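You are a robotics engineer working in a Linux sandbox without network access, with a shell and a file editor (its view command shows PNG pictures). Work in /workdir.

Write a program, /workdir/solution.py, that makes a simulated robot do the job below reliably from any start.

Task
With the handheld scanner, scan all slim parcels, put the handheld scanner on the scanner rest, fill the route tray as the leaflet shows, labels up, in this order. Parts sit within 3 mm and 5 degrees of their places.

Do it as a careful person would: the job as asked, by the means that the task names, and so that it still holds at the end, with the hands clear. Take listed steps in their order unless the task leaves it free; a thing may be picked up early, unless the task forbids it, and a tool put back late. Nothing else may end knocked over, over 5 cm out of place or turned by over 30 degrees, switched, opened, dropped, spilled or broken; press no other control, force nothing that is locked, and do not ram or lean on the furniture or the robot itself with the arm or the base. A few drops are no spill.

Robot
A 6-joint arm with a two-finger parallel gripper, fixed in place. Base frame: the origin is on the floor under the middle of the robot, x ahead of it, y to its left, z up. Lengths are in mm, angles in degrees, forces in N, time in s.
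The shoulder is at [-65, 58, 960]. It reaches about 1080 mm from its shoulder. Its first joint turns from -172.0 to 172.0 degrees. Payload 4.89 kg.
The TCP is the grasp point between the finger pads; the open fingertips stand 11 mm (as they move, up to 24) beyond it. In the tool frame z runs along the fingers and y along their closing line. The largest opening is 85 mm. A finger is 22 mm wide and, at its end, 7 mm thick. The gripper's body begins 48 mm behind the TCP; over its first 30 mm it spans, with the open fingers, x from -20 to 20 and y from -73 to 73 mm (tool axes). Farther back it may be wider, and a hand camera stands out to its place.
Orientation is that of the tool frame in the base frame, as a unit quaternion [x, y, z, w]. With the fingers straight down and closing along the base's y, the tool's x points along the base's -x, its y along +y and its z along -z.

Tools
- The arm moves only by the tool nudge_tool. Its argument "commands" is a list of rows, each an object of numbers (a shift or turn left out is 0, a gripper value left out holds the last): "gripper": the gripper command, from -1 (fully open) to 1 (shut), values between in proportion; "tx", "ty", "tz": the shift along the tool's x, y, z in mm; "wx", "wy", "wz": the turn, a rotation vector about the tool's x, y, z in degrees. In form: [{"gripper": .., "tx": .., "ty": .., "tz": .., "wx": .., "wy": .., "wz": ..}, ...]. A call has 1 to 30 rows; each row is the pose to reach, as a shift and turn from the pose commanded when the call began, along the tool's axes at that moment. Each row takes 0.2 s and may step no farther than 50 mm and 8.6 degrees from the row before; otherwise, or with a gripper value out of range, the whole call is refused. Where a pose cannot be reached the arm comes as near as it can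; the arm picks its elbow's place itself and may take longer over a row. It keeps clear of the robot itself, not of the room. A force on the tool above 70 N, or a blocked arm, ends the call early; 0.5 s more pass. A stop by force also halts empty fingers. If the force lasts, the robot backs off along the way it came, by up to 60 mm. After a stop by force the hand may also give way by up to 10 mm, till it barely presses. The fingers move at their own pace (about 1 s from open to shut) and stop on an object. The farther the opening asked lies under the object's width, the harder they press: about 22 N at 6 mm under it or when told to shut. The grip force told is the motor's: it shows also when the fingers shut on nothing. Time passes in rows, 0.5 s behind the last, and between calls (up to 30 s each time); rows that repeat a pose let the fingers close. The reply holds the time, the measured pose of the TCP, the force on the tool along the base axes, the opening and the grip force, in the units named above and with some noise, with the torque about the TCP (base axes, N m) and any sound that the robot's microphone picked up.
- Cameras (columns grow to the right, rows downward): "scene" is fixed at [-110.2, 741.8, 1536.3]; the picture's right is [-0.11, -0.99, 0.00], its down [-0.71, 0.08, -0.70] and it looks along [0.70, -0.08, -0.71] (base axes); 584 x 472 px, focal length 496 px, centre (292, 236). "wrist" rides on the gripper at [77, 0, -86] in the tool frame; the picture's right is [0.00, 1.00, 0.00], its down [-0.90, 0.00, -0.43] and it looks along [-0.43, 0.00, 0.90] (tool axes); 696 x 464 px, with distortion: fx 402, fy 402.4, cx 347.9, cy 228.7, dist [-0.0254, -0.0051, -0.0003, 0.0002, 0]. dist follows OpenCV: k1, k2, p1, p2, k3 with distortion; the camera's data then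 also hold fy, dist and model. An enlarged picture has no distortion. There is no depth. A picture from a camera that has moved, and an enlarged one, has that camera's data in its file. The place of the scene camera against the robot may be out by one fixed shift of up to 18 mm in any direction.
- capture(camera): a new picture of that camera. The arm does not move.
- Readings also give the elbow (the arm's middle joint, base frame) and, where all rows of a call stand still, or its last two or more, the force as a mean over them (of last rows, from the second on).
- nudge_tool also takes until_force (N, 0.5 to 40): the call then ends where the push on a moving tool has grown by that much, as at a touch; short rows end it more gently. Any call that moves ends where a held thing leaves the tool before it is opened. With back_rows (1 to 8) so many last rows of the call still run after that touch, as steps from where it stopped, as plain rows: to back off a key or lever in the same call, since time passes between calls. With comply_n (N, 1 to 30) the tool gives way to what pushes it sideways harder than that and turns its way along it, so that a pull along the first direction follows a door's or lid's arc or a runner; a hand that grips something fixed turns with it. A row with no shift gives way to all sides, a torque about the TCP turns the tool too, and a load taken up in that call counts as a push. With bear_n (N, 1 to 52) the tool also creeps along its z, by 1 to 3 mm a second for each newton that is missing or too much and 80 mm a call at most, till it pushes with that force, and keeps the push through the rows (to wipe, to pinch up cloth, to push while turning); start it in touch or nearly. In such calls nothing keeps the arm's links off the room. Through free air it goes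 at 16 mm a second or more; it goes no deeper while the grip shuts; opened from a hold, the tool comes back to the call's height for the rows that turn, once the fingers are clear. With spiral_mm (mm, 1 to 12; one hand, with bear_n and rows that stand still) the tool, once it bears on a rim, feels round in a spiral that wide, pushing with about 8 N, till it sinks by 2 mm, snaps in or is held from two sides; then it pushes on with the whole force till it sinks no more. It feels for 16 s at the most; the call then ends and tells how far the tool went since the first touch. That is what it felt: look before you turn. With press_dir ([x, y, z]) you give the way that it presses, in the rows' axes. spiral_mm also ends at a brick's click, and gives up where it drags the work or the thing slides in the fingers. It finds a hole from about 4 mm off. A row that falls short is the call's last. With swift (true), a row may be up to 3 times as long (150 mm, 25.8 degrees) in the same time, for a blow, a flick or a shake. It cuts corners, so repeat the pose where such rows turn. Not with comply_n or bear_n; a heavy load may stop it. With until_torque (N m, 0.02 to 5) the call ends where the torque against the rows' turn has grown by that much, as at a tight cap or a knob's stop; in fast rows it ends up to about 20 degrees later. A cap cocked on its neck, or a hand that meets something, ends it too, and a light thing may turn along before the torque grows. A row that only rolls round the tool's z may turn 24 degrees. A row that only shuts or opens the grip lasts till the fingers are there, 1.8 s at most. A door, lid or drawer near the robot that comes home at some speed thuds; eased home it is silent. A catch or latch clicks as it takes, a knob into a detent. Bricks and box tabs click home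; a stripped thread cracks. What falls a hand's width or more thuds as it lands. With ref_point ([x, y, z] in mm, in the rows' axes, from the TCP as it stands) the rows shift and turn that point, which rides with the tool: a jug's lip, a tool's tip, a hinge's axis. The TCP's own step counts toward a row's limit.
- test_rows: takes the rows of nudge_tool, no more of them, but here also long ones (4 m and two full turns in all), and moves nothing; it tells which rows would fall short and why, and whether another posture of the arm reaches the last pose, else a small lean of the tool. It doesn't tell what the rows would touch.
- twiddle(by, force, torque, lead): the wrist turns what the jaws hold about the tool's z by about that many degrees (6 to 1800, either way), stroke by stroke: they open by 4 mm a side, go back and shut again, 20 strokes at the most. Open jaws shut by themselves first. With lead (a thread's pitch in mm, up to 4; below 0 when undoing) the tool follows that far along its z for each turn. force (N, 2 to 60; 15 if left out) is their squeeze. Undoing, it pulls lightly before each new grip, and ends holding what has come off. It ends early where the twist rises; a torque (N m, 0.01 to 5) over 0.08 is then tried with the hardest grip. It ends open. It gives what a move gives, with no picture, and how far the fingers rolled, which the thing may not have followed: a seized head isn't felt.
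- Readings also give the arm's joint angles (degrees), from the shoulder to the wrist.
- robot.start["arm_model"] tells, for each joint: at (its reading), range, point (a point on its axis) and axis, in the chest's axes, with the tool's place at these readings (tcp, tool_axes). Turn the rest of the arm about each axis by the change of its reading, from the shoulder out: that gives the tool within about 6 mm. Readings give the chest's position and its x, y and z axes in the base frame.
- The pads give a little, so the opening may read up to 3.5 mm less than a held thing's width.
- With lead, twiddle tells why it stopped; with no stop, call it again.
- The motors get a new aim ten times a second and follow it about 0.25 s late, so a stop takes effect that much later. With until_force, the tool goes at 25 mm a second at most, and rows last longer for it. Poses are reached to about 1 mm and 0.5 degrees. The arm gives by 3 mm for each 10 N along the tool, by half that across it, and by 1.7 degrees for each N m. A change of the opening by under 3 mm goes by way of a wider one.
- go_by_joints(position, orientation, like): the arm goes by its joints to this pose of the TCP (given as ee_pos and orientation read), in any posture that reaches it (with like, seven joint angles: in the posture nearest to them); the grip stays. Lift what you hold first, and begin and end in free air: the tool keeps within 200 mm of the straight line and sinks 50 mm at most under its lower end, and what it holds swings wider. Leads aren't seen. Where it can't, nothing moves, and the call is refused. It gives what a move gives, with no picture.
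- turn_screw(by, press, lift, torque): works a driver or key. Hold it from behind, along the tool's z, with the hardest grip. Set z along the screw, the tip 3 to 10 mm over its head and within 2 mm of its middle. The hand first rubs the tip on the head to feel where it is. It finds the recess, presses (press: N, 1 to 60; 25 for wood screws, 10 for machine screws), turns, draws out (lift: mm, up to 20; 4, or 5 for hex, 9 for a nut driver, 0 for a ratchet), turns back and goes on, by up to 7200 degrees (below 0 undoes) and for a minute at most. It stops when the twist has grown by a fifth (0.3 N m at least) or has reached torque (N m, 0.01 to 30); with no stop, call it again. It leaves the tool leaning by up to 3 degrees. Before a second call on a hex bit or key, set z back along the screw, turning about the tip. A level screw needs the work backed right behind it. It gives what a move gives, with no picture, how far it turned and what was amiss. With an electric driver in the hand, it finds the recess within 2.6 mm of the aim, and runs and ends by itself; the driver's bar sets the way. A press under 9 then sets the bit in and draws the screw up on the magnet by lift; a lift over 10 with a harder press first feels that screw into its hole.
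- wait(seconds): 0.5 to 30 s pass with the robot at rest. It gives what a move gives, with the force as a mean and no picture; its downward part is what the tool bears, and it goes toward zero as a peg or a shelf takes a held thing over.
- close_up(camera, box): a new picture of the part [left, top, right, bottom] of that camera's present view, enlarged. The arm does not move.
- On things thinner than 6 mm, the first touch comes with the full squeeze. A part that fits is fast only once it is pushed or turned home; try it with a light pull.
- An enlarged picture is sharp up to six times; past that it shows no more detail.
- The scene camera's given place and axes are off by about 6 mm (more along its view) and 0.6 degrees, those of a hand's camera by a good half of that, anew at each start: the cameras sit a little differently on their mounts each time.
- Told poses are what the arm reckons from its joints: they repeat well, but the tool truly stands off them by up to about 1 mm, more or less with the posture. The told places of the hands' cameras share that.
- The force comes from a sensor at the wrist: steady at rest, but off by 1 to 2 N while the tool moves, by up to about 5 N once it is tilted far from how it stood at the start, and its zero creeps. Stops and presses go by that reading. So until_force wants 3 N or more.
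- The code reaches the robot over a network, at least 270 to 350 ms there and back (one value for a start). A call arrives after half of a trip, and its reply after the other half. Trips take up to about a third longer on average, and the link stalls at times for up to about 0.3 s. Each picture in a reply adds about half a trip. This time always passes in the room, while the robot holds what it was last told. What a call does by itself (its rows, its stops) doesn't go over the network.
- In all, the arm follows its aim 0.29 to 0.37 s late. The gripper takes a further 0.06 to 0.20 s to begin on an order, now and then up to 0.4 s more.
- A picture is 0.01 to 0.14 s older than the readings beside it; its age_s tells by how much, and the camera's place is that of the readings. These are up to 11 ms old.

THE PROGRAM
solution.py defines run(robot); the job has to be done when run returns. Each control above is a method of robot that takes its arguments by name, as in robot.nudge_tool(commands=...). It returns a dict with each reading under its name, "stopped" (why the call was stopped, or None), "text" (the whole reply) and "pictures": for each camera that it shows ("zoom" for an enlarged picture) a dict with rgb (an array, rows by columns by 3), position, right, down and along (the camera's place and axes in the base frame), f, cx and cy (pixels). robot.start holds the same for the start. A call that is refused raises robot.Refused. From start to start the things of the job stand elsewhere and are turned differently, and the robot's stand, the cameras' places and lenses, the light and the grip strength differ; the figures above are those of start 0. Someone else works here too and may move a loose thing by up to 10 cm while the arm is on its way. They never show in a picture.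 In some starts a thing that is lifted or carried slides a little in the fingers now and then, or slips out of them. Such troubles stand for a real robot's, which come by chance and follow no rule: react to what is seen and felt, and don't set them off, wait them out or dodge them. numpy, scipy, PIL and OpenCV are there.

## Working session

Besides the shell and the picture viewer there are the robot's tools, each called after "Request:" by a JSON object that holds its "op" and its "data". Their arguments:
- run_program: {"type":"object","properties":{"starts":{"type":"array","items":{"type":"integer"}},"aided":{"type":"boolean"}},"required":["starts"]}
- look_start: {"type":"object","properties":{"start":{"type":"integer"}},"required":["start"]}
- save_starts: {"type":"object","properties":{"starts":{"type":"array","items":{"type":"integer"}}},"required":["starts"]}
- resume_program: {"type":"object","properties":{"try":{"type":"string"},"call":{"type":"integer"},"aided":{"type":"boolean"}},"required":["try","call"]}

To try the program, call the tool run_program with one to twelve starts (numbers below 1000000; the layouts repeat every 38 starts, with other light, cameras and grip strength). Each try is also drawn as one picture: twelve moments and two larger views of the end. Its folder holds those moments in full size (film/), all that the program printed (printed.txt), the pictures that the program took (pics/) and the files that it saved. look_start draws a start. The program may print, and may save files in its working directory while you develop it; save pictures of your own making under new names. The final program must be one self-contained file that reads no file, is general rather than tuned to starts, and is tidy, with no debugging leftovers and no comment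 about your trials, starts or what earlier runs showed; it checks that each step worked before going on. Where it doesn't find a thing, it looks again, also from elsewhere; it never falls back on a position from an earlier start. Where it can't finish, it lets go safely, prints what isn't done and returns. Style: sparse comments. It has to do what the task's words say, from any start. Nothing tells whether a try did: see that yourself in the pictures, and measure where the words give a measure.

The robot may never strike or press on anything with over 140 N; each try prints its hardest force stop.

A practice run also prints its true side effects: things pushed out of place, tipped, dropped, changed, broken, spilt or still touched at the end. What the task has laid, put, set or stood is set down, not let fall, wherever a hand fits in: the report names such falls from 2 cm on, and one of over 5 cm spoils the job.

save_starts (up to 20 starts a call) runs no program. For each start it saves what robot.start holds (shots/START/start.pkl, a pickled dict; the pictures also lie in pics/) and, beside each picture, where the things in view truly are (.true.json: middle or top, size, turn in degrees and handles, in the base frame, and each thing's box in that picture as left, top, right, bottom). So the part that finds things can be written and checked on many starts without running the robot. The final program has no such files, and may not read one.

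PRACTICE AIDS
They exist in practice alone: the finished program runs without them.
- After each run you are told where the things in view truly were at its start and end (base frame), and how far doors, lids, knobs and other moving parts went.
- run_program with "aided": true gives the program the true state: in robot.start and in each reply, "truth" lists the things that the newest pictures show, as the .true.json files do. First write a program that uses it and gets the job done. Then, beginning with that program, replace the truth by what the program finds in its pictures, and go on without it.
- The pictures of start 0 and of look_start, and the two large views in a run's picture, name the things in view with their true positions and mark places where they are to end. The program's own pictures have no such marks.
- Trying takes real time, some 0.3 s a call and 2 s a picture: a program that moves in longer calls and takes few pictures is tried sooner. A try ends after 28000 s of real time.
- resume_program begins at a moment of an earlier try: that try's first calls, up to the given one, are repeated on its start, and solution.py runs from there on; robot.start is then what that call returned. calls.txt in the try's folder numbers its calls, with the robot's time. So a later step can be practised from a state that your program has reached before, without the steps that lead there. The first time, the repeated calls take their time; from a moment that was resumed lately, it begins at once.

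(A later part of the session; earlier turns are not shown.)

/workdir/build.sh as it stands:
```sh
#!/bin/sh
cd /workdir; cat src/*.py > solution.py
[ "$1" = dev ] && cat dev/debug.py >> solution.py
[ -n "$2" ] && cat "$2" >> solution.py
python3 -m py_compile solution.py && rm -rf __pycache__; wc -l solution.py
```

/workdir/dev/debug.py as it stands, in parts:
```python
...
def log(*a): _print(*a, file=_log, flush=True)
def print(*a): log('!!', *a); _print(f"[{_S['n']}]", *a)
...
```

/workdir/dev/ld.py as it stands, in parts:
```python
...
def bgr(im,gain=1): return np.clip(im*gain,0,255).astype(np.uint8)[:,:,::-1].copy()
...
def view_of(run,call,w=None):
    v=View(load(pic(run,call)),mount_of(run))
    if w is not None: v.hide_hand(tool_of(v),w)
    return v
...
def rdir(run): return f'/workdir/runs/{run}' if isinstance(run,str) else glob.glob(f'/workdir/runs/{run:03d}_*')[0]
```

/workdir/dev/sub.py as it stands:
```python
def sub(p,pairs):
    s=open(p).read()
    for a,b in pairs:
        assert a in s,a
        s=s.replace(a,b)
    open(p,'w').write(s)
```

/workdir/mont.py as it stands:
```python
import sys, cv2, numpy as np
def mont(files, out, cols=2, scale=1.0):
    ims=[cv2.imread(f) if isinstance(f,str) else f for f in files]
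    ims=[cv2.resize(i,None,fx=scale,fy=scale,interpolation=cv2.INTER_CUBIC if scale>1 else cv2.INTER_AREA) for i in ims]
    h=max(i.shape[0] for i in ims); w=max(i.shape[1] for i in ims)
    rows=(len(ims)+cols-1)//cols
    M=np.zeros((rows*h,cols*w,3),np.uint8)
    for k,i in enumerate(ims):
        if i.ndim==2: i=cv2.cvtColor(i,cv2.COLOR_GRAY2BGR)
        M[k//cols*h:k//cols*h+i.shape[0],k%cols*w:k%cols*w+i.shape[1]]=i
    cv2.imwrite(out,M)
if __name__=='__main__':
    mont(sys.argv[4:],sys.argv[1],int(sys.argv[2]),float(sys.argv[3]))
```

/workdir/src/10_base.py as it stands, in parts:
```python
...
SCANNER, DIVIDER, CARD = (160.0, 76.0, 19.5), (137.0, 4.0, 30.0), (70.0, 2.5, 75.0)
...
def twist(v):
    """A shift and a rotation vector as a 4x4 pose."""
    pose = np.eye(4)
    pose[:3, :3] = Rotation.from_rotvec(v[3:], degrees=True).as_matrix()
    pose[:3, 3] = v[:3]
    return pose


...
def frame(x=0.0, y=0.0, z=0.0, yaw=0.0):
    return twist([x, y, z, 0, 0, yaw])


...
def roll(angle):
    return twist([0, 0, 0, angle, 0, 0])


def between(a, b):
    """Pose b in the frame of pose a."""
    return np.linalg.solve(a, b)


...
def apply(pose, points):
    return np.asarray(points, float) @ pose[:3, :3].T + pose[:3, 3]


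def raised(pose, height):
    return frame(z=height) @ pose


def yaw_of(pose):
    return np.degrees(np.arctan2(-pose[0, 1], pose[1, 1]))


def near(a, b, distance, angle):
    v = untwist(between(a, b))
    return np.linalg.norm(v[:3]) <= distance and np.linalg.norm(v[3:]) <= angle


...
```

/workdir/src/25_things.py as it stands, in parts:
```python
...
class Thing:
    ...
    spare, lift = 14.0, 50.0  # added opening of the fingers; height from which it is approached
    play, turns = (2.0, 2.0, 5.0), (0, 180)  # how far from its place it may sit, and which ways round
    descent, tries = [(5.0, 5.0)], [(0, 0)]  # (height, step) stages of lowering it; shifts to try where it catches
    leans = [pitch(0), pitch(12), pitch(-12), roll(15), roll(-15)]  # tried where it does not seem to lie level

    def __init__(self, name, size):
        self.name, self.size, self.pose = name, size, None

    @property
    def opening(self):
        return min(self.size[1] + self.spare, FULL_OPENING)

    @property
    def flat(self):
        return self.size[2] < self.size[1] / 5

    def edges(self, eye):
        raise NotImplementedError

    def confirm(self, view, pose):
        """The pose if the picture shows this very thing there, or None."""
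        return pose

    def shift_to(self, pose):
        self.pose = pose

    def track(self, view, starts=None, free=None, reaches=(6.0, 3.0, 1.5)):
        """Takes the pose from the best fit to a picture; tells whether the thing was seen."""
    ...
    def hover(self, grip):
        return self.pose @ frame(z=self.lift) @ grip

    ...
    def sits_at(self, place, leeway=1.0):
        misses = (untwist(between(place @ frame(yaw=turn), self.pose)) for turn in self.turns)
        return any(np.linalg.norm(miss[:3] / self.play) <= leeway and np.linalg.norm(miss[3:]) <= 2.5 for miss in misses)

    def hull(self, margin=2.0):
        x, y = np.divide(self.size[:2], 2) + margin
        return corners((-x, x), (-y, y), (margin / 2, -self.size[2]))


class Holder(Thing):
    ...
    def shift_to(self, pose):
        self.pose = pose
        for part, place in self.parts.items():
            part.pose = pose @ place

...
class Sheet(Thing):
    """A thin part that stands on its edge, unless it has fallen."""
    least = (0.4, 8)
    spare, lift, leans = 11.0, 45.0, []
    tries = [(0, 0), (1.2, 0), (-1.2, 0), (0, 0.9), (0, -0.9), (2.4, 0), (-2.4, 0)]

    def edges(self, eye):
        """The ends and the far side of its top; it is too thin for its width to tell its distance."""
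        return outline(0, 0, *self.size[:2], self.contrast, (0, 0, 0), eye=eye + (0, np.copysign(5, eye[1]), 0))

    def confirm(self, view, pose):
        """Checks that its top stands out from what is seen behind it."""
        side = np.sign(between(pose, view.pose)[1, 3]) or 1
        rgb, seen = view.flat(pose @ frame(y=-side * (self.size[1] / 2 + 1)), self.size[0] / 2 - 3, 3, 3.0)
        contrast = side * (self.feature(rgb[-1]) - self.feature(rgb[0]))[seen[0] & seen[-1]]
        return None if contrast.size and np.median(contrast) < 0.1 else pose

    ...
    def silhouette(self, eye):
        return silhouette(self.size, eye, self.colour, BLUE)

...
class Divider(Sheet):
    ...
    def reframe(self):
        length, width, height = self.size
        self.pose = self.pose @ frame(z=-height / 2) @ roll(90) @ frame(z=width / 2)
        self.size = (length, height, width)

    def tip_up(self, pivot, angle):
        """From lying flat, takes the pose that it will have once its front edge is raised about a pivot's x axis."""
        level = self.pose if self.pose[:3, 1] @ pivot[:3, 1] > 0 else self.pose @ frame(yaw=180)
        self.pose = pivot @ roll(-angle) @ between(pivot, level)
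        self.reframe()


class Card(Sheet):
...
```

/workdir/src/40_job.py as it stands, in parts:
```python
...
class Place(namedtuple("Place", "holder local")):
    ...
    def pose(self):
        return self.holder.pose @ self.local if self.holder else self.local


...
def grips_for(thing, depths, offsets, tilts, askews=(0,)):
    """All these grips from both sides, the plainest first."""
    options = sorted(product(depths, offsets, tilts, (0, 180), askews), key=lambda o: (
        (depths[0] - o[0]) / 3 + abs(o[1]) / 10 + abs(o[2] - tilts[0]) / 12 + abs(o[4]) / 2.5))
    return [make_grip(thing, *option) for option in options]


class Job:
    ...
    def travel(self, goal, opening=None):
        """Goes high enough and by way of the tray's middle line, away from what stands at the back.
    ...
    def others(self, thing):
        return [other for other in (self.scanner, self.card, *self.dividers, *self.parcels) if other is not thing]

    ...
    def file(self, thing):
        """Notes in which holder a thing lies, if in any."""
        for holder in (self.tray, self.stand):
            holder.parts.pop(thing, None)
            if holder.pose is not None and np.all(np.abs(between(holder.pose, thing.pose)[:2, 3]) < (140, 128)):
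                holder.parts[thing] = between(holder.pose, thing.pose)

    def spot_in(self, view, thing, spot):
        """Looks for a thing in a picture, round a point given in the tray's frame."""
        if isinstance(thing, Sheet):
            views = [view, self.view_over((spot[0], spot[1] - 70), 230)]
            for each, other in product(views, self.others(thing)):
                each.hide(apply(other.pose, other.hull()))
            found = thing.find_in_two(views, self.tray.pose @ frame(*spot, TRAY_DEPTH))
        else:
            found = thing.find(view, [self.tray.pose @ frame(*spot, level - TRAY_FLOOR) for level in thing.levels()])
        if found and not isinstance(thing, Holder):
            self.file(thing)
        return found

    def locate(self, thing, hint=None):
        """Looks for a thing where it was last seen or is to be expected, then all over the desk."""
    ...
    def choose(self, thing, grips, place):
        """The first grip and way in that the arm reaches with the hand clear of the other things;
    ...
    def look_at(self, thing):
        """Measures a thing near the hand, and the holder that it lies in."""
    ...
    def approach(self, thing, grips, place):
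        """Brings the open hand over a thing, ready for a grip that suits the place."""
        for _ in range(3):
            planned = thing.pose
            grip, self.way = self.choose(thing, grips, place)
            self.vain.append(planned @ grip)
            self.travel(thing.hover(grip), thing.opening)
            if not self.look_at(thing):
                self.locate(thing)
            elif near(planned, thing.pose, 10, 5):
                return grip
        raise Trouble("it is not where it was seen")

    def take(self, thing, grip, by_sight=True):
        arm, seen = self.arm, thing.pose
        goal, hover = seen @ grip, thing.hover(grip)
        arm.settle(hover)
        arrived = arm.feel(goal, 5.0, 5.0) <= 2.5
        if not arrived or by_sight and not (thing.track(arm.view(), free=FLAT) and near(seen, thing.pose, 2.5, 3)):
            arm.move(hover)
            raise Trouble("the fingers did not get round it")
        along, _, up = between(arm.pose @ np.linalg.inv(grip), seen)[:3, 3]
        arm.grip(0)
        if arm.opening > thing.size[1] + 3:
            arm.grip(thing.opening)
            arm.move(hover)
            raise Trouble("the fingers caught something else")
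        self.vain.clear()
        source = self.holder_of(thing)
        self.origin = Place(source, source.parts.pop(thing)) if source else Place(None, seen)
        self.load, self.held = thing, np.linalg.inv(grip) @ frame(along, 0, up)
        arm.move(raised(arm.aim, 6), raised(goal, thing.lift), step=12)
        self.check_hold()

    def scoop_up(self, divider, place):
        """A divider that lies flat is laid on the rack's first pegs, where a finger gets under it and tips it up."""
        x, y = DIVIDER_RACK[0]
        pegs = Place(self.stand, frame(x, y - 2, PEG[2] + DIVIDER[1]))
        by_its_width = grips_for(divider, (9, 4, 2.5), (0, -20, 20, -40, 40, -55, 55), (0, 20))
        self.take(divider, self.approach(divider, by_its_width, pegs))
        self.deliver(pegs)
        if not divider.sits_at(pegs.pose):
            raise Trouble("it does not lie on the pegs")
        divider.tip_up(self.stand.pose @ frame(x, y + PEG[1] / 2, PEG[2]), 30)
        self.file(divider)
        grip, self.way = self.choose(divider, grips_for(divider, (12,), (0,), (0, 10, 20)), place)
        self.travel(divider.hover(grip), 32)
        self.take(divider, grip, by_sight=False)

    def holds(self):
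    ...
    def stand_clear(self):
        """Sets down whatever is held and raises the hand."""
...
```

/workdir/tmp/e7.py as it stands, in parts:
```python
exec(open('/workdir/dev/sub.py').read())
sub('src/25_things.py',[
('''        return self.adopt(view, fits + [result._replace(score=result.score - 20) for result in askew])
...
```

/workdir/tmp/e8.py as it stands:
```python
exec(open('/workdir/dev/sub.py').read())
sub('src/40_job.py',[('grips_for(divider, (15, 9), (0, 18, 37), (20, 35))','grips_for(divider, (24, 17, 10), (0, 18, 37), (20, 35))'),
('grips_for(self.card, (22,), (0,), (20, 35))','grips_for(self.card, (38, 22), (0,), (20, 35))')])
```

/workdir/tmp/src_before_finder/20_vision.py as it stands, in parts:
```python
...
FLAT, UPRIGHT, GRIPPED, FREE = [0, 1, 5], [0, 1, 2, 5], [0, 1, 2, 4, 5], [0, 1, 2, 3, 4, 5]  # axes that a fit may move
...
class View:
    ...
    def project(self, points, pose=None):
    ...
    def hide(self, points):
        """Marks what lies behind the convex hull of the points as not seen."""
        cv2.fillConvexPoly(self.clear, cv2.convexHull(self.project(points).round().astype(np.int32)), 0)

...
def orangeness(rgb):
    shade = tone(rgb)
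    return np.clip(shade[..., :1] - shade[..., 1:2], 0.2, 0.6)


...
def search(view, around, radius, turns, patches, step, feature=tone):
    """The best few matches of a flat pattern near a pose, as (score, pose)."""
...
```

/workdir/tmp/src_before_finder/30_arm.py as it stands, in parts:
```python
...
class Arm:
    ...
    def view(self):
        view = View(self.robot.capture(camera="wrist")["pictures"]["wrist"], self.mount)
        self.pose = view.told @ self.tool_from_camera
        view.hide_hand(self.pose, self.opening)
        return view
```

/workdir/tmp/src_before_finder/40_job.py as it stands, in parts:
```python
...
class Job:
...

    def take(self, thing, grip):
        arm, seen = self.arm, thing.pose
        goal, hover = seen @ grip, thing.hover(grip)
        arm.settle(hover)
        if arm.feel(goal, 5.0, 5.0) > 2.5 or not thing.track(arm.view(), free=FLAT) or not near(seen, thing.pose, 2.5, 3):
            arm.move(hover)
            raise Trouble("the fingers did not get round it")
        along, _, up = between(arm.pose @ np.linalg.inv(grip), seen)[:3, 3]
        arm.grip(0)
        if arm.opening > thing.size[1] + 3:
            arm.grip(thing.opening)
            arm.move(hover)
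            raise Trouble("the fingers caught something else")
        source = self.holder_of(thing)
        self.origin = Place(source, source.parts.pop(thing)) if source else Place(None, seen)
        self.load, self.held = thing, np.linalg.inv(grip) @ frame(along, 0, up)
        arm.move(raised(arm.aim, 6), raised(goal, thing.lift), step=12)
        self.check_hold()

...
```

View /workdir/tmp/m.png

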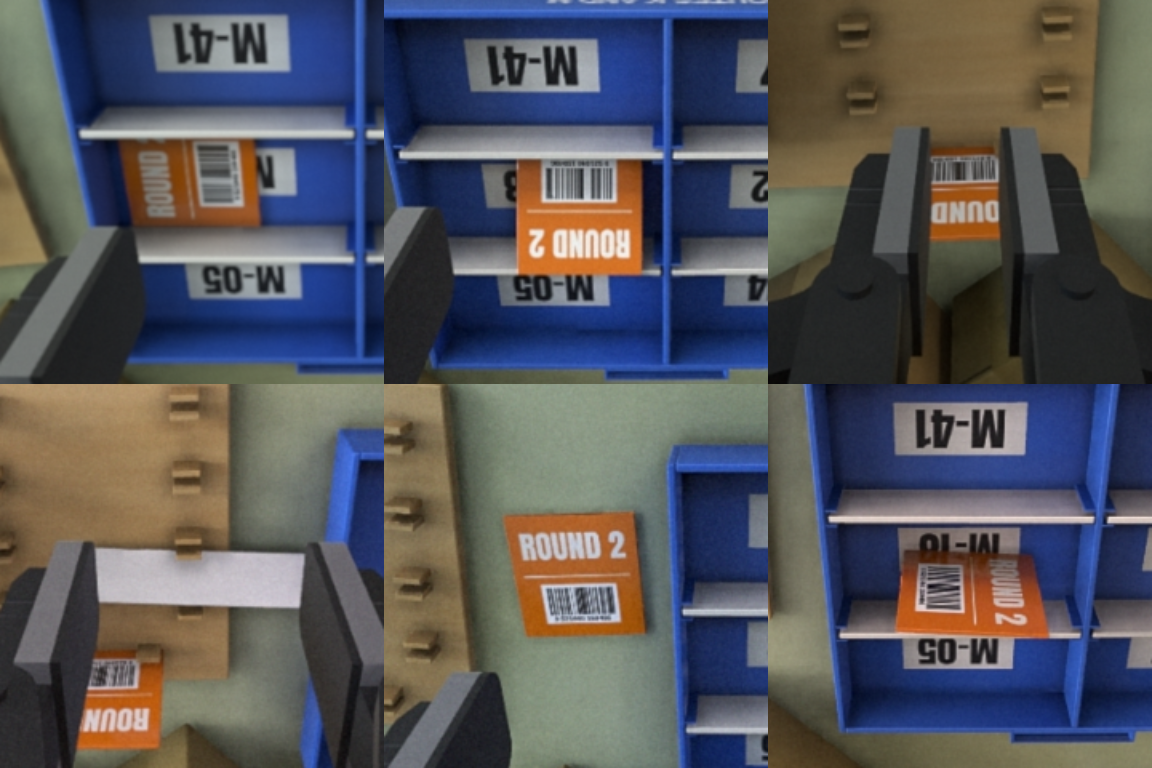

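```bash
cd /workdir && ./lg 034_start40 126 196; echo; ./lg 034_start42 125 185 | cut -c1-170
```

```text
 [129] two divider 4 True share=0.97 n=192 score=186 mid [762.42 262.9 766.73] yaw 127 up [-0.13 -0.46 0.88] flat True
 [129 t=282] choose: divider 4 grip [ 8.12 0. 22.08] z [-0.34 0. -0.94] x -0.9 place [-60. -82. 19. 0. 0. 0.]
 [132] feel step 5.0 left [-0.22 -0.09 -0.18] F=[-1.5 0.3 -0.1] w=41.6
 [133] track divider 4 ok d=[-0.26 -0.51 -0.17 -0. 0. -0.02] share=0.94 n=99 at [762.11 262.66 768.61 126.78]
 [137] feel step 5.0 left [-0.01 -0.74 -0.11] F=[-1.8 0.1 0.5] w=41.6
 [138] track divider 4 ok d=[ 0.39 0.1 -0. -0. -0. -0.05] share=0.93 n=82 at [761.83 262.94 768.51 126.72]
 [139] shut w=30.0 f=44.6
 [141] track divider 4 ok d=[ 0. 0.64 0. -0. 0. -0. ] share=0.89 n=58 at [762.57 263.58 828.71 126.5 ]
 [144] feel step 5.0 left [0.3 0.13 0.39] F=[0.3 0.1 0.3] w=30.0
 [145] track divider 4 ok d=[-0. -0.05 0. -0. 0. 0. ] share=0.93 n=53 at [738.38 129.59 837.48 -46.55]
 [145] track stand ok d=[-0.38 0.27 0. 0. -0. -0.02] share=1.00 n=71 at [839.52 142.27 758. -46.65]
 [149] feel step 4.0 left [ 0.04 -0.11 -0.41] F=[ 0.4 -0.8 -0.4] w=30.0
 [150] feel step 1.0 left [ 0.24 -0.01 -0.01] F=[ 0. -0.3 -0.1] w=30.0
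 [151 t=333] STOP row 13: touch F=[-0.5 -0.1 0.9] at [743.7 123.7 798.9] w=30.0
 [151] feel step 2.0 left [ 0.24 -0.01 29.89] F=[-0.5 -0.1 0.9] w=30.0
 [154] track stand ok d=[ 0. -0.04 0. 0. -0. 0. ] share=0.89 n=226 at [839.49 142.24 758. -46.65]
 [154] track divider 4 ok d=[-0.39 0.26 -0.81 0. -0. 0.26] share=1.00 n=104 at [738.59 130.04 776.19 -46.39]
 [154 t=336] sits: divider 4 True [-0.39 0.26 -0.81 0. -0. 0.26]
 [154 t=336] choose: divider 4 grip [-0. 0. 12.44] z [ 0. 0. -1.] x -1.0 place [ 72. -38. 30. 0. 0. 0.]
 [157] feel step 5.0 left [-0.14 0.17 -0.28] F=[-1.4 0. -0.3] w=31.6
 [161] feel step 5.0 left [ 0.17 -0. 0.22] F=[-2.1 -0.3 -1.4] w=31.6
 [162] shut w=4.0 f=41.5
 [164] track divider 4 ok d=[ 0. 0.52 -0. 0. -0. 0. ] share=1.00 n=15 at [730.42 124.45 845.15 -46.5 ]
 [166] feel step 5.0 left [ 0.27 -0.07 0.05] F=[-0.6 0.1 -0.1] w=4.0
 [167] track divider 4 ok d=[-0. -0.43 0. -0. 0. 0. ] share=1.00 n=15 at [644.2 359.22 845.96 -48.68]
 [167] track route tray ok d=[ 0.29 0.1 0. 0. -0. -0.07] share=0.98 n=275 at [626.17 438.26 756. -48.71]
 [169] feel step 4.0 left [ 0.08 0.22 -0.25] F=[-0.5 0.1 -0.3] w=4.0
 [170] feel step 1.0 left [-0.22 0.02 -0.05] F=[-0.4 0.6 -0.1] w=4.0
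 [171 t=376] STOP row 11: touch F=[-1.3 0.8 0.4] at [644.9 359.2 802.4] w=4.0
 [171] feel step 2.0 left [-0.22 0.22 33.95] F=[-1.3 0.8 0.4] w=4.0
 [172 t=377] STOP row 4: touch F=[-0.9 -0.4 2.4] at [645. 359. 802.4] w=4.0
 [172] feel step 2.0 left [-0.12 0.02 33.95] F=[-0.9 -0.4 2.4] w=4.0
 [175] track route tray ok d=[-0.03 0.15 0. 0. -0. 0.02] share=0.92 n=304 at [626.27 438.38 756. -48.69]
 [175] track divider 4 ok d=[-0.28 0.07 -0.26 0. -0. 0.04] share=1.00 n=47 at [645.12 359.47 785.74 -48.65]
 [175 t=381] sits: divider 4 True [-0.28 0.07 -0.26 0. -0. 0.04]
 [177] track route tray ok d=[-0.35 -0.43 0. 0. -0. 0.01] share=0.94 n=654 at [625.72 438.36 756. -48.68]
 [177] track divider 1 ok d=[ 0.36 0.57 0. 0. -0. 0.05] share=1.00 n=47 at [607.14 518.05 785.13 -48.49]
 [177 t=386] sits: divider 1 True [-0.11 0.66 -0.87 0. -0. 0.19]
 [177] track divider 2 ok d=[ 0.28 0.21 0. 0. -0. -0.11] share=1.00 n=47 at [549.77 467.79 785.28 -48.78]
 [177 t=386] sits: divider 2 True [-0.25 0.39 -0.72 0. -0. -0.1 ]
 [177] track divider 3 ok d=[-0.14 0.51 0. 0. -0. 0.08] share=1.00 n=47 at [702.19 410.03 785.29 -48.57]
 [177 t=386] sits: divider 3 True [-0.23 0.73 -0.71 0. -0. 0.11]
 [177] track divider 4 ok d=[ 0.16 0.1 0. 0. -0. 0. ] share=1.00 n=47 at [644.77 359.4 785.74 -48.64]
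 [177 t=386] sits: divider 4 True [-0.12 0.17 -0.26 0. -0. 0.04]
 [177 t=386] choose: route card grip [ 8.34 0. -11.32] z [-0.34 0. -0.94] x -0.9 place [ 0. 121. 80. 0. 0. 0.]
 [181] track stand ok d=[-0.26 0.04 0. 0. -0. 0.13] share=0.67 n=137 at [839.34 142.45 758. -46.52]
 [181] track route card ok d=[-0.28 -0.07 0.3 0. -0. -0.03] share=1.00 n=27 at [855.87 241.2 834. -46.55]
 [184] feel step 5.0 left [-0.41 -0.14 0.11] F=[-0.7 -0.4 0.3] w=14.0
 [185] track route card FAIL d=[ 0.18 -0.16 0. 0. -0. 0.09] share=1.00 n=23 at [855.88 240.96 834. -46.47]
!! route card: the fingers did not get round it
 [189] track stand ok d=[-0.12 -0.05 0. 0. -0. 2.09] share=1.00 n=309 at [839.22 142.51 758. -46.59]
 [193] two route card True share=0.86 n=96 score=81 mid [857.71 241.77 797.14] yaw -46 up [-0. 0.08 1. ] flat False
 [193 t=418] choose: route card grip [ -8.34 0. -11.32] z [ 0.34 -0. -0.94] x 0.9 place [ 0. 121. 80. 0. 0. 0.]
 [196] track stand ok d=[ 0.62 -0.07 0. 0. -0. -0.01] share=0.70 n=78 at [839.6 142.01 758. -46.6 ]
 [196] track route card ok d=[-0.73 0.95 -0.99 0. -0. -0.1 ] share=0.86 n=24 at [856.33 240.52 833.62 -46.49]

 [126] shut w=0.0 f=24.7
 [131] two divider 4 True share=0.63 n=145 score=80 mid [755.91 327.46 759.19] yaw -50 up [-0.02 -0.03 1. ] flat False
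 [131 t=278] choose: divider 4 grip [-35.36 0. 11.73] z [ 0.34 -0. -0.94] x 0.9 place [ 72. -38. 30. 0. 0. 0.]
 [134] feel step 5.0 left [ 0.04 -0.24 0.09] F=[ 0.8 -0.1 0.3] w=14.8
 [135] track stand ok d=[-0.12 0.43 0. 0. -0. 0.16] share=0.62 n=122 at [811.05 222.44 758. -46.58]
 [135] track divider 4 FAIL d=[ 0.75 0.44 1.87 -0. -0. -1.01] share=0.43 n=24 at [757.2 327.54 776.03 -50.35]
 [137] track stand ok d=[ 0.29 -0.45 0. 0. -0. 1.97] share=0.95 n=326 at [810.91 221.93 758. -46.6 ]
 [141] two divider 4 True share=0.96 n=129 score=124 mid [747.11 319.8 768.94] yaw 130 up [-0.03 -0.31 0.95] flat True
 [141 t=301] choose: divider 4 grip [35.36 0. 17.73] z [-0.34 0. -0.94] x -0.9 place [ 72. -38. 30. 0. 0. 0.]
 [144] feel step 5.0 left [-0.09 -0.02 0.24] F=[ 0.3 0.3 -0.1] w=40.8
 [145] track stand ok d=[-0.13 0.41 0. 0. -0. -0.06] share=0.77 n=168 at [811.12 222.3 758. -46.67]
 [145] track divider 4 FAIL d=[ 0.36 0.13 -4.13 0. -0. 0.06] share=0.31 n=88 at [747.65 320.82 766.86 130. ]
 [148] track stand ok d=[ 0.21 -0.43 0. 0. 0. -2.96] share=0.98 n=329 at [810.97 221.84 758. -46.53]
 [152] two divider 4 True share=0.97 n=170 score=166 mid [747.23 319.31 768.85] yaw 130 up [-0. -0.6 0.8] flat True
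!! divider 4: no grip is within reach
 [154] track stand ok d=[-0.25 0.01 0. 0. -0. 2.04] share=0.98 n=320 at [810.81 222.03 758. -46.53]
 [158] two divider 4 True share=0.97 n=171 score=166 mid [747.14 319.11 769.46] yaw 130 up [ 0. -0.32 0.95] flat True
 [158 t=337] choose: divider 4 grip [20. 0. 19.75] z [ 0. 0. -1.] x -1.0 place [-60. -82. 19. 0. 0. 0.]
 [161] feel step 5.0 left [ 0.38 -0.73 -1.14] F=[-0.4 0.6 0.8] w=40.8
 [162] track stand ok d=[-0.2 0.46 0. 0. -0. -0.03] share=0.61 n=129 at [811.01 222.49 758. -46.57]
 [162] track divider 4 FAIL d=[ 2.58 -0.27 -5.2 -0. -0. -0.04] share=0.38 n=87 at [746.71 322.42 766.52 129.98]
 [164] track stand ok d=[ 0.34 -0.79 0. 0. 0. -2.93] share=0.98 n=329 at [810.7 221.69 758. -46.5 ]
 [168] two divider 4 True share=0.97 n=170 score=165 mid [746.74 319.54 769.47] yaw 130 up [-0.01 -0.62 0.78] flat True
 [168 t=360] choose: divider 4 grip [40. 0. 21.25] z [ 0. 0. -1.] x -1.0 place [-60. -82. 19. 0. 0. 0.]
 [171] feel step 5.0 left [ 0.49 -0.3 0.16] F=[-0.7 1. 0.4] w=40.8
 [172] track stand ok d=[-0.27 0.48 0. 0. -0. -0.13] share=0.67 n=108 at [810.87 222.21 758. -46.63]
 [172] track divider 4 ok d=[ 1.13 0.36 -3.62 -0. 0. -0.01] share=0.62 n=74 at [746.97 321.53 767.96 130.07]
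 [176] feel step 5.0 left [-0.11 0.2 0.31] F=[-0.9 1. 0.6] w=40.8
 [177] track divider 4 FAIL d=[ 1.3 0.06 -0. 0. -0. 0.02] share=0.38 n=71 at [746.11 322.49 767.9 130.1 ]
!! divider 4: the fingers did not get round it
 [181] track stand ok d=[ 0.19 -0.24 0. 0. 0. -3. ] share=0.87 n=287 at [810.84 221.91 758. -46.58]
 [185] two divider 4 True share=0.96 n=170 score=164 mid [747.05 319.11 769.24] yaw 130 up [-0. -0.35 0.94] flat True
 [185 t=394] choose: divider 4 grip [20. -0. 21.25] z [-0. 0. -1.] x 1.0 place [-60. -82. 19. 0. 0. 0.]
```

```bash
cd /workdir && cat > tmp/c.py <<'E'
exec(open('/workdir/dev/ld.py').read())
run='034_start47'
caps=[int(l.split()[0]) for l in open(rdir(run)+'/calls.txt') if 'capture' in l]
print([c for c in caps if 158<c<180])
ims=[]
for c in [c for c in caps if 160<c<173]:
    v=view_of(run,c); u=v.project(np.array([637,496,791.])).astype(int); im=bgr(v.rgb)
    m=cv2.morphologyEx(np.uint8(orangeness(v.rgb)[...,0]>.32),cv2.MORPH_CLOSE,np.ones((9,9)))
    cv2.drawContours(im,cv2.findContours(m,cv2.RETR_EXTERNAL,cv2.CHAIN_APPROX_SIMPLE)[0],-1,(0,255,0),1); cv2.circle(im,tuple(map(int,u)),2,(0,0,0),-1)
    im=np.pad(im,((150,150),(150,150),(0,0)))
    ims.append(cv2.resize(im[u[1]+50:u[1]+250,u[0]+50:u[0]+250],None,fx=1.6,fy=1.6))
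v=view_of('034_start40',185)
top=np.hstack(ims); b=bgr(v.rgb); b=np.pad(b,((0,0),(0,max(0,top.shape[1]-696)),(0,0)))
cv2.imwrite('tmp/m.png',np.vstack([top,b[:,:top.shape[1]]]))
E
python3 tmp/c.py
```

```text
[164, 166, 168, 170, 172, 174, 176, 178]
```

View /workdir/tmp/m.png

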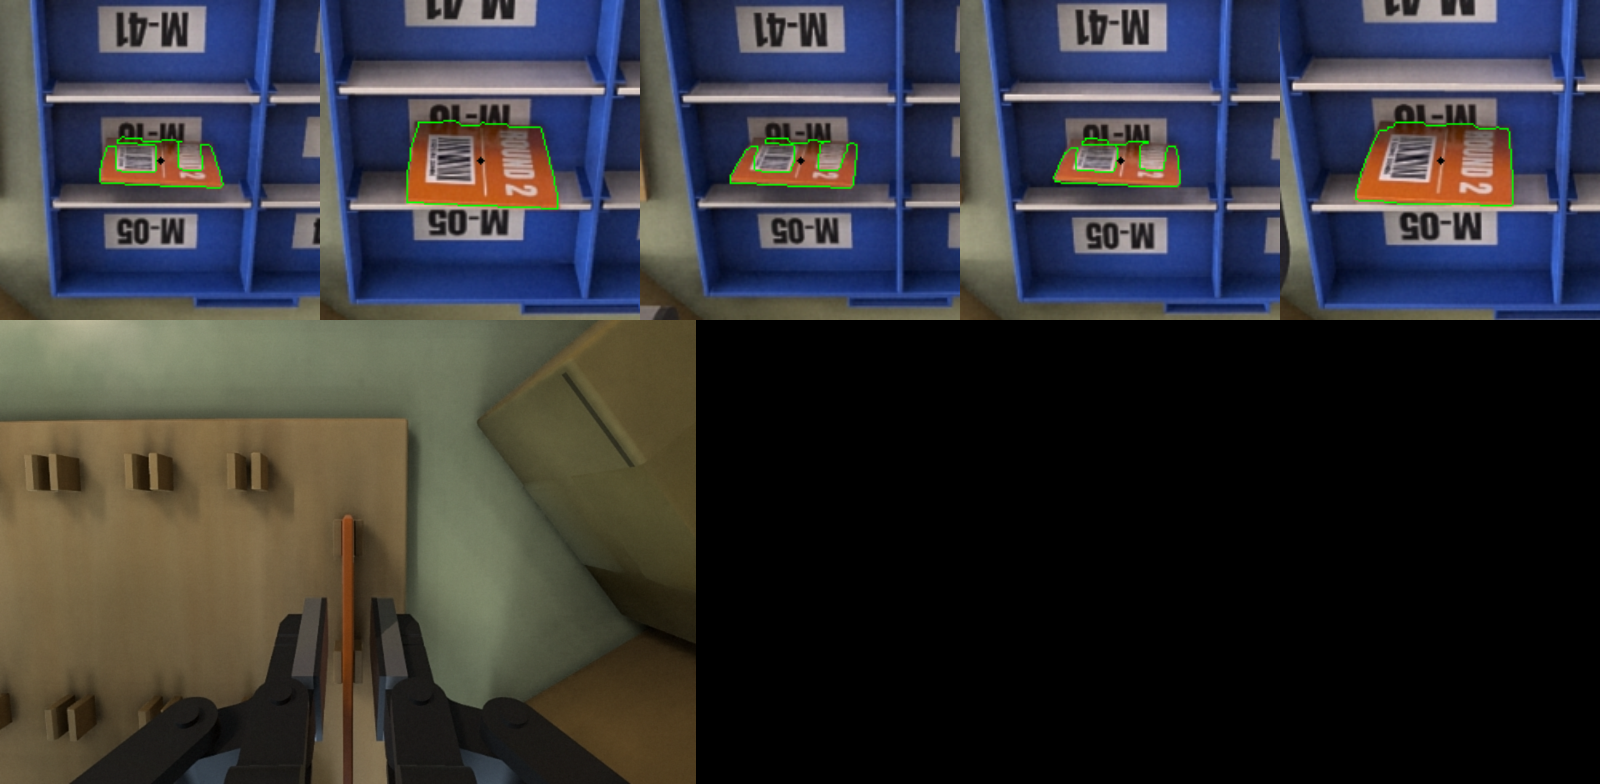

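```bash
cd /workdir && cat > tmp/c.py <<'E'
exec(open('/workdir/dev/ld.py').read())
import re,os
def contrast(th,view,pose,step):
    side = np.sign(between(pose, view.pose)[1, 3]) or 1
    rgb, seen = view.flat(pose @ frame(y=-side * 3), th.size[0] / 2 - 3, 3, step)
    c = side * (th.feature(rgb[-1]) - th.feature(rgb[0]))[seen[0] & seen[-1]]
    return np.median(c) if c.size else np.nan
for th,key in ((Card('c',CARD),'route card'),(Divider('d',DIVIDER),'divider 3')):
    out=[]
    for D in sorted(glob.glob('/workdir/runs/0[23]*_*')):
        run=D.split('/')[-1]
        if int(run[:3])<29 or int(run[:3]) in (30,31) or not os.path.exists(D+'/log.txt'): continue
        w=15
        for l in open(D+'/log.txt'):
            m=re.search(r'w=([\d.]+)',l)
            if m: w=float(m[1])
            m=re.search(r'\[(\d+)\] track '+key+r' (ok|FAIL) .*share=(\S+) .* at \[(.*?)\]',l)
            if m and float(m[3])>.8 and w>6:
                try: v=view_of(run,int(m[1]),w)
                except Exception: continue
                p=frame(*np.array(m[4].split(),float))
                if key!='route card' and abs(p[2,3]-787)>3: continue
                out.append((contrast(th,v,p,3.),contrast(th,v,p,1.),run,m[1]))
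    out=[o for o in out if o[0]==o[0]]
    print(key,len(out),[(round(float(a),2),round(float(b),2),r,c) for a,b,r,c in sorted(out)[:8]])
E
python3 tmp/c.py
```

```text
route card 75 [(0.12, 0.21, '029_start13', '314'), (0.16, 0.3, '029_start5', '377'), (0.16, 0.21, '029_start1', '314'), (0.17, 0.26, '033_start43', '107'), (0.17, 0.28, '034_start40', '201'), (0.2, 0.29, '033_start53', '106'), (0.2, 0.24, '032_start18', '343'), (0.2, 0.3, '034_start40', '196')]
divider 3 66 [(0.53, 0.55, '033_start48', '73'), (0.57, 0.6, '029_start2', '264'), (0.58, 0.61, '032_start2', '262'), (0.59, 0.63, '029_start4', '268'), (0.6, 0.64, '033_start41', '72'), (0.61, 0.65, '032_start17', '270'), (0.62, 0.67, '029_start5', '306'), (0.62, 0.69, '032_start10', '262')]
```

```bash
cd /workdir && cat > tmp/e.py <<'E'
exec(open('/workdir/dev/sub.py').read())
sub('src/25_things.py',[
("view.flat(pose @ frame(y=-side * (self.size[1] / 2 + 1)), self.size[0] / 2 - 3, 3, 3.0)","view.flat(pose @ frame(y=-side * max(3, self.size[1] / 2)), self.size[0] / 2 - 3, 3, 1.0)"),
('''        """The ends and the far side of its top; it is too thin for its width to tell its distance."""
''','''        """On edge, the ends and the far side of its top; it is too thin for its width to tell its distance."""
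        if self.flat:
            return self.silhouette(eye)
'''),
("        self.size = (length, height, width)\n","        self.size = (length, height, width)\n        self.free = FREE if self.flat else UPRIGHT\n"),
('''        level = self.pose if self.pose[:3, 1] @ pivot[:3, 1] > 0 else self.pose @ frame(yaw=180)
        self.pose = pivot @ roll(-angle) @ between(pivot, level)
''','''        lying = between(pivot, self.pose)
        self.pose = pivot @ roll(-angle) @ frame(*lying[:2, 3], self.size[2], (yaw_of(lying) + 90) % 180 - 90)
'''),
('''"""From lying flat, takes the pose that it will have once its front edge is raised about a pivot's x axis."""''',
 '''"""Lying flat on a pivot, it takes the pose that it will have once its front edge is raised."""'''),
])
sub('src/40_job.py',[
('''                each.hide(apply(other.pose, other.hull()))
''','''                if isinstance(other, (type(thing), Parcel, Scanner)):
                    each.hide(apply(other.pose, other.hull()))
'''),
('''                self.locate(thing)
            elif near(planned, thing.pose, 10, 5):
''','''                break
            if near(planned, thing.pose, 10, 5):
'''),
("        if not divider.sits_at(pegs.pose):\n","        if np.linalg.norm(between(pegs.pose, divider.pose)[:3, 3]) > 4:\n"),
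])
E
python3 tmp/e.py; grep -n "capture\|nudge" runs/034_start47/calls.txt | sed -n 1,3p | cut -c1-200; cat dev/x_card.py | head -30
```

```text
1:1 0.2 s capture
2:2 6.1 s nudge_tool
3:3 8.2 s nudge_tool
def _job(robot, mount, tray, stand=None):
    st = dict(robot.start)
    if 'pictures' not in st or 'wrist' not in st['pictures']:
        st['pictures'] = robot.capture(camera='wrist')['pictures']
    class R:
        start = st; Refused = robot.Refused
        def __getattr__(s, n): return getattr(robot, n)
    j = Job(R()); j.arm.mount = twist(mount); j.tray.pose = frame(*tray)
    if stand: j.stand.shift_to(frame(*stand))
    return j
def run(robot):
    j = _job(robot, [-3.18, -0.11, -1.02, -0.27, 0.11, -0.19], (624.91, 439.26, 756, -48.68))
    arm = j.arm
    arm.grip(85)
    j.view_over((72, 0), 300)
    r = robot.capture(camera='wrist')
    _print([t for t in r['truth'] if 'card' in str(t)])
    j.travel(j.tray.pose @ frame(72, 0, 100, 90) @ DOWN); j.arm.view()
    j.travel(j.tray.pose @ frame(72, 0, 100, 0) @ DOWN); j.arm.view()
```

```bash
cd /workdir && cat > dev/mkresume.py <<'E'
"mkresume.py RUN CALL 'python lines using j' -> tmp/x.py: a job whose state is read from that run's log"
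import re,sys
run,call,body=sys.argv[1],int(sys.argv[2]),sys.argv[3]
poses={}
for l in open(f'/workdir/runs/{run}/log.txt'):
    m=re.search(r'\[(\d+)',l)
    if m and not l.startswith('!!') and int(m[1])>call: break
    m=re.search(r'calibrate_camera: \[(.*?)\] tray \[(.*?)\]',l)
    if m: mount=[float(x) for x in m[1].split()]; poses['route tray']=[float(x) for x in m[2].split()]
    m=re.search(r'track (.*?) ok .* at \[(.*?)\]',l)
    if m: poses[m[1]]=[float(x) for x in m[2].split()]
open('/workdir/tmp/x.py','w').write(f'''
def run(robot):
    st = robot.wait(seconds=0.5); st['pictures'] = robot.capture(camera='wrist')['pictures']
    class R:
        start = st; Refused = robot.Refused
        def __getattr__(s, n): return getattr(robot, n)
    j = Job(R()); j.arm.mount = twist({mount}); P = {poses}
    j.tray.pose = frame(*P['route tray']); j.stand.shift_to(frame(*P['stand']))
    for t in j.others(None):
        if t.name in P: t.pose = frame(*P[t.name]); j.file(t)
    try:
        exec({body!r})
    except (Trouble, Failure) as e: print('Stopped', e)
    j.stand_clear()
''')
E
python3 dev/mkresume.py 034_start47 162 "
j.card.pose = raised(j.arm.pose @ DOWN @ frame(yaw=0), 0); j.card.pose = frame(*j.arm.pose[:3,3], -49)
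j.stand.parts.pop(j.card, None); j.tray.parts.pop(j.card, None)
j.locate(j.card); j.insert_card()" && ./build.sh dev tmp/x.py
```

```text
1426 solution.py
```

Request:
{"op": "resume_program", "data": {"try": "034_start47", "call": 162, "aided": true}}

```text
start 47: the program ran to its end; ended at 553 s after 87 calls; force stops 0; side effects: none; picture: runs/035_start47/film.png
truly, at the start (base frame, mm): handheld scanner middle [798.0, 184.0, 820.0], turned -51.0 degrees; scanner rest top [798.0, 185.0, 810.0], turned -51.0 degrees; slim parcel middle [350.0, 672.0, 783.0], turned -46.0 degrees; slim parcel middle [379.0, 900.0, 780.0], turned -51.0 degrees; slim parcel middle [415.0, 729.0, 785.0], turned 129.0 degrees; slim parcel middle [250.0, 787.0, 781.0], turned -52.0 degrees; slim parcel middle [480.0, 786.0, 782.0], turned -47.0 degrees; slim parcel middle [315.0, 843.0, 784.0], turned 134.0 degrees; white divider middle [654.0, 262.0, 774.0], turned -51.0 degrees; white divider middle [686.0, 287.0, 774.0], turned -51.0 degrees; white divider middle [717.0, 312.0, 774.0], turned -51.0 degrees; white divider middle [748.0, 337.0, 774.0], turned -51.0 degrees; orange route card middle [779.0, 362.0, 796.0], turned -51.0 degrees; front scan key middle [752.0, 147.0, 829.0], slid to -0.0 (shut 0.0, open 1.0); right scan key middle [830.0, 163.0, 820.0], slid to -0.0 (shut 0.0, open 1.0)
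truly, at the end (base frame, mm): handheld scanner middle [798.0, 184.0, 820.0], turned -51.0 degrees; scanner rest top [798.0, 185.0, 810.0], turned -51.0 degrees; slim parcel middle [350.0, 672.0, 783.0], turned -46.0 degrees; slim parcel middle [379.0, 900.0, 780.0], turned -51.0 degrees; slim parcel middle [415.0, 729.0, 785.0], turned 129.0 degrees; slim parcel middle [250.0, 787.0, 781.0], turned -52.0 degrees; slim parcel middle [480.0, 786.0, 782.0], turned -47.0 degrees; slim parcel middle [315.0, 843.0, 784.0], turned 134.0 degrees; white divider middle [571.0, 624.0, 771.0], turned -49.0 degrees; white divider middle [515.0, 574.0, 771.0], turned -49.0 degrees; white divider middle [667.0, 516.0, 771.0], turned -49.0 degrees; white divider middle [609.0, 465.0, 771.0], turned -49.0 degrees; orange route card middle [637.0, 496.0, 791.0], turned -142.0 degrees; blue route tray middle [594.0, 547.0, 768.0], turned -49.0 degrees; long parcel middle [880.0, 550.0, 787.0], turned -7.0 degrees; route leaflet middle [655.0, 916.0, 883.0], turned -44.0 degrees
truly, parts that move: front scan key slides from 0 (shut) to 1 (open) mm: -0 at the start, -0 to -0 on the way, -0 at the end; right scan key slides from 0 (shut) to 1 (open) mm: -0 at the start, -0 to -0 on the way, -0 at the end; left scan key slides from 0 (shut) to 1 (open) mm: -0 at the start, -0 to -0 on the way, -0 at the end
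[8] route card: it is not where it was seen
[18] route card: it is not where it was seen
[28] route card: it is not where it was seen
[38] route card: it is not where it was seen
[48] route card: it is not where it was seen
[58] route card: it is not where it was seen
[74] route card: the fingers did not get round it
[84] route card: it is not where it was seen
[84] Stopped the route card could not be put in its place
```

```bash
cd /workdir && ./lg 035_start47 0 76 | grep -v "route tray\|feel" | cut -c1-170 | head -40; ls runs/035_start47/pics | head -8; python3 - <<'E'
import sys,glob; sys.path.insert(0,'/workdir')
import cv2,numpy as np
fs=sorted(glob.glob('/workdir/runs/035_start47/pics/*wrist.png'))
print(len(fs))
E
```

```text
 [4] two route card True share=0.79 n=152 score=120 mid [637.33 495. 791.17] yaw -52 up [1. 0. 0.] flat False
 [4 t=358] choose: route card grip [32.25 0. 3.03] z [-0.71 0. -0.71] x -0.7 place [ 0. 121. 80. 0. 0. 0.]
!! route card: it is not where it was seen
 [14] two route card True share=0.84 n=127 score=111 mid [637.14 495.01 790.35] yaw -52 up [1. 0. 0.] flat False
 [14 t=383] choose: route card grip [32.25 0. 3.03] z [-0.71 0. -0.71] x -0.7 place [ 0. 121. 80. 0. 0. 0.]
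!! route card: it is not where it was seen
 [24] two route card True share=0.84 n=129 score=115 mid [637.25 494.97 790.82] yaw -52 up [ 1. 0. -0.] flat False
 [24 t=408] choose: route card grip [32.25 0. 3.03] z [-0.71 0. -0.71] x -0.7 place [ 0. 121. 80. 0. 0. 0.]
!! route card: it is not where it was seen
 [34] two route card True share=0.79 n=126 score=109 mid [636.67 494.69 791.59] yaw -52 up [ 1. 0. -0.] flat False
 [34 t=432] choose: route card grip [32.25 0. 3.03] z [-0.71 0. -0.71] x -0.7 place [ 0. 121. 80. 0. 0. 0.]
!! route card: it is not where it was seen
 [44] two route card True share=0.82 n=129 score=114 mid [636.85 494.97 791.05] yaw -52 up [ 1. 0. -0.] flat False
 [44 t=456] choose: route card grip [32.25 0. 3.03] z [-0.71 0. -0.71] x -0.7 place [ 0. 121. 80. 0. 0. 0.]
!! route card: it is not where it was seen
 [54] two route card True share=0.89 n=131 score=119 mid [636.94 494.92 791.06] yaw -52 up [ 1. 0. -0.] flat False
 [54 t=480] choose: route card grip [32.25 0. 3.03] z [-0.71 0. -0.71] x -0.7 place [ 0. 121. 80. 0. 0. 0.]
!! route card: it is not where it was seen
 [64] two route card True share=0.81 n=127 score=110 mid [637.05 495.09 790.65] yaw -52 up [ 1. 0. -0.] flat False
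 [64 t=504] choose: route card grip [32.25 0. 3.03] z [-0.71 0. -0.71] x -0.7 place [ 0. 121. 80. 0. 0. 0.]
 [68] track route card ok d=[ 0.1 -0.01 0.02 -0. 0. -0.57] share=0.50 n=18 at [614.08 523.96 790.7 -52.25]
!! route card: the fingers did not get round it
198_wrist.json
198_wrist.png
201_wrist.json
201_wrist.png
203_wrist.json
203_wrist.png
207_wrist.json
207_wrist.png
33
```

```bash
cd /workdir && grep -n "track route card" runs/035_start47/log.txt | sed 's/  */ /g' | head -3; grep "track route card" runs/035_start47/log.txt | sed 's/  */ /g' | tail -3; ls runs/035_start47/pics/*.png | sed -n 1,30p | xargs -n1 basename | tr '\n' ' '; python3 mont.py tmp/m.png 2 1 $(ls runs/035_start47/pics/*.png | sed -n '4p;29p')
```

```text
5: [8] track route card FAIL d=[-0.51 -0.12 0.01 -0. -0. -0.41] share=0.00 n=15 at [614.35 523.78 790.74 -51.94]
12: [18] track route card FAIL d=[ 0. 0.01 -0. -0. 0. -0.26] share=0.00 n=15 at [614.31 523.79 790.36 -52.21]
19: [28] track route card FAIL d=[ 0. -0.21 0. 0. 0. -0.13] share=0.00 n=15 at [614.02 523.9 790.76 -52.17]
 [68] track route card ok d=[ 0.1 -0.01 0.02 -0. 0. -0.57] share=0.50 n=18 at [614.08 523.96 790.7 -52.25]
 [73] track route card FAIL d=[-0.03 0.02 -0. 0. -0. 0.76] share=0.00 n=0 at [614.1 523.97 790.67 -52.25]
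 [84] track route card FAIL d=[ 0. -0.03 0. -0. -0. -0.02] share=0.00 n=15 at [614.59 523.31 790.01 -52.28]
198_wrist.png 201_wrist.png 203_wrist.png 207_wrist.png 210_wrist.png 212_wrist.png 214_wrist.png 218_wrist.png 221_wrist.png 223_wrist.png 225_wrist.png 229_wrist.png 232_wrist.png 234_wrist.png 236_wrist.png 240_wrist.png 243_wrist.png 245_wrist.png 247_wrist.png 251_wrist.png 254_wrist.png 256_wrist.png 258_wrist.png 262_wrist.png 264_wrist.png 267_wrist.png 269_wrist.png 273_wrist.png 278_wrist.png 282_wrist.png 
```

View /workdir/tmp/m.png

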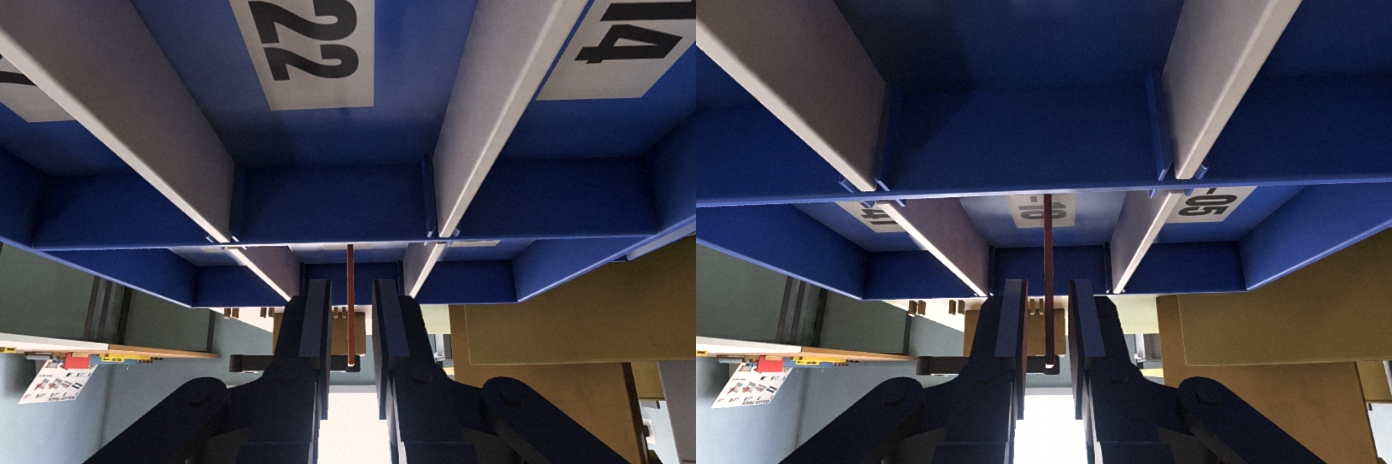

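```bash
cd /workdir && cp tmp/x.py tmp/x47.py && cat > tmp/e.py <<'E'
exec(open('/workdir/dev/sub.py').read())
sub('src/25_things.py',[
('''    def edges(self, eye):
        raise NotImplementedError
''','''    @property
    def sideways(self):
        """With its top turned to the side, it cannot be measured from the hand that takes it."""
        return self.pose[2, 2] < 0.6

    def edges(self, eye):
        raise NotImplementedError
'''),
('''    spare, lift, leans = 11.0, 45.0, []
    tries = [(0, 0), (1.2, 0), (-1.2, 0), (0, 0.9), (0, -0.9), (2.4, 0), (-2.4, 0)]
''','''    lift, leans = 45.0, []
    tries = [(0, 0), (1.2, 0), (-1.2, 0), (0, 0.9), (0, -0.9), (2.4, 0), (-2.4, 0)]

    @property
    def spare(self):
        return 28.0 if self.sideways else 11.0
'''),
])
sub('src/40_job.py',[
("    def take(self, thing, grip, by_sight=True):","    def take(self, thing, grip):"),
("if not arrived or by_sight and not (thing.track(arm.view(), free=FLAT) and near(seen, thing.pose, 2.5, 3)):",
 "if not (arrived and (thing.sideways or thing.track(arm.view(), free=FLAT)) and near(seen, thing.pose, 2.5, 3)):"),
('''        grip, self.way = self.choose(divider, grips_for(divider, (12,), (0,), (0, 10, 20)), place)
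        self.travel(divider.hover(grip), 32)
        self.take(divider, grip, by_sight=False)
''','''        self.take(divider, self.approach(divider, grips_for(divider, (12,), (0,), (0, 10, 20)), place))
'''),
("            if not self.look_at(thing):\n                break\n","            if not (thing.sideways or self.look_at(thing)):\n                break\n"),
])
E
python3 tmp/e.py; ./build.sh dev tmp/x47.py
```

```text
1433 solution.py
```

Request:
{"op": "resume_program", "data": {"try": "034_start47", "call": 162, "aided": true}}

```text
start 47: the program ran to its end; ended at 411 s after 30 calls; force stops 0; side effects: none; picture: runs/036_start47/film.png
truly, at the start (base frame, mm): handheld scanner middle [798.0, 184.0, 820.0], turned -51.0 degrees; scanner rest top [798.0, 185.0, 810.0], turned -51.0 degrees; slim parcel middle [350.0, 672.0, 783.0], turned -46.0 degrees; slim parcel middle [379.0, 900.0, 780.0], turned -51.0 degrees; slim parcel middle [415.0, 729.0, 785.0], turned 129.0 degrees; slim parcel middle [250.0, 787.0, 781.0], turned -52.0 degrees; slim parcel middle [480.0, 786.0, 782.0], turned -47.0 degrees; slim parcel middle [315.0, 843.0, 784.0], turned 134.0 degrees; white divider middle [654.0, 262.0, 774.0], turned -51.0 degrees; white divider middle [686.0, 287.0, 774.0], turned -51.0 degrees; white divider middle [717.0, 312.0, 774.0], turned -51.0 degrees; white divider middle [748.0, 337.0, 774.0], turned -51.0 degrees; orange route card middle [779.0, 362.0, 796.0], turned -51.0 degrees; front scan key middle [752.0, 147.0, 829.0], slid to -0.0 (shut 0.0, open 1.0); right scan key middle [830.0, 163.0, 820.0], slid to -0.0 (shut 0.0, open 1.0)
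truly, at the end (base frame, mm): handheld scanner middle [798.0, 184.0, 820.0], turned -51.0 degrees; scanner rest top [798.0, 185.0, 810.0], turned -51.0 degrees; slim parcel middle [350.0, 672.0, 783.0], turned -46.0 degrees; slim parcel middle [379.0, 900.0, 780.0], turned -51.0 degrees; slim parcel middle [415.0, 729.0, 785.0], turned 129.0 degrees; slim parcel middle [250.0, 787.0, 781.0], turned -52.0 degrees; slim parcel middle [480.0, 786.0, 782.0], turned -47.0 degrees; slim parcel middle [315.0, 843.0, 784.0], turned 134.0 degrees; white divider middle [571.0, 624.0, 771.0], turned -49.0 degrees; white divider middle [515.0, 574.0, 771.0], turned -49.0 degrees; white divider middle [667.0, 516.0, 771.0], turned -49.0 degrees; white divider middle [609.0, 465.0, 771.0], turned -49.0 degrees; orange route card middle [681.0, 624.0, 799.0], turned -49.0 degrees; blue route tray middle [594.0, 547.0, 768.0], turned -49.0 degrees; long parcel middle [880.0, 550.0, 787.0], turned -7.0 degrees; tall parcel middle [944.0, 742.0, 878.0], turned -5.0 degrees
truly, parts that move: front scan key slides from 0 (shut) to 1 (open) mm: -0 at the start, -0 to -0 on the way, -0 at the end; right scan key slides from 0 (shut) to 1 (open) mm: -0 at the start, -0 to -0 on the way, -0 at the end; left scan key slides from 0 (shut) to 1 (open) mm: -0 at the start, -0 to -0 on the way, -0 at the end
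```

```bash
cd /workdir; (echo "CHANCE = {Parcel: 0.6}"; cat dev/x_drop2.py) > tmp/x.py; ./build.sh dev tmp/x.py
```

```text
1457 solution.py
```

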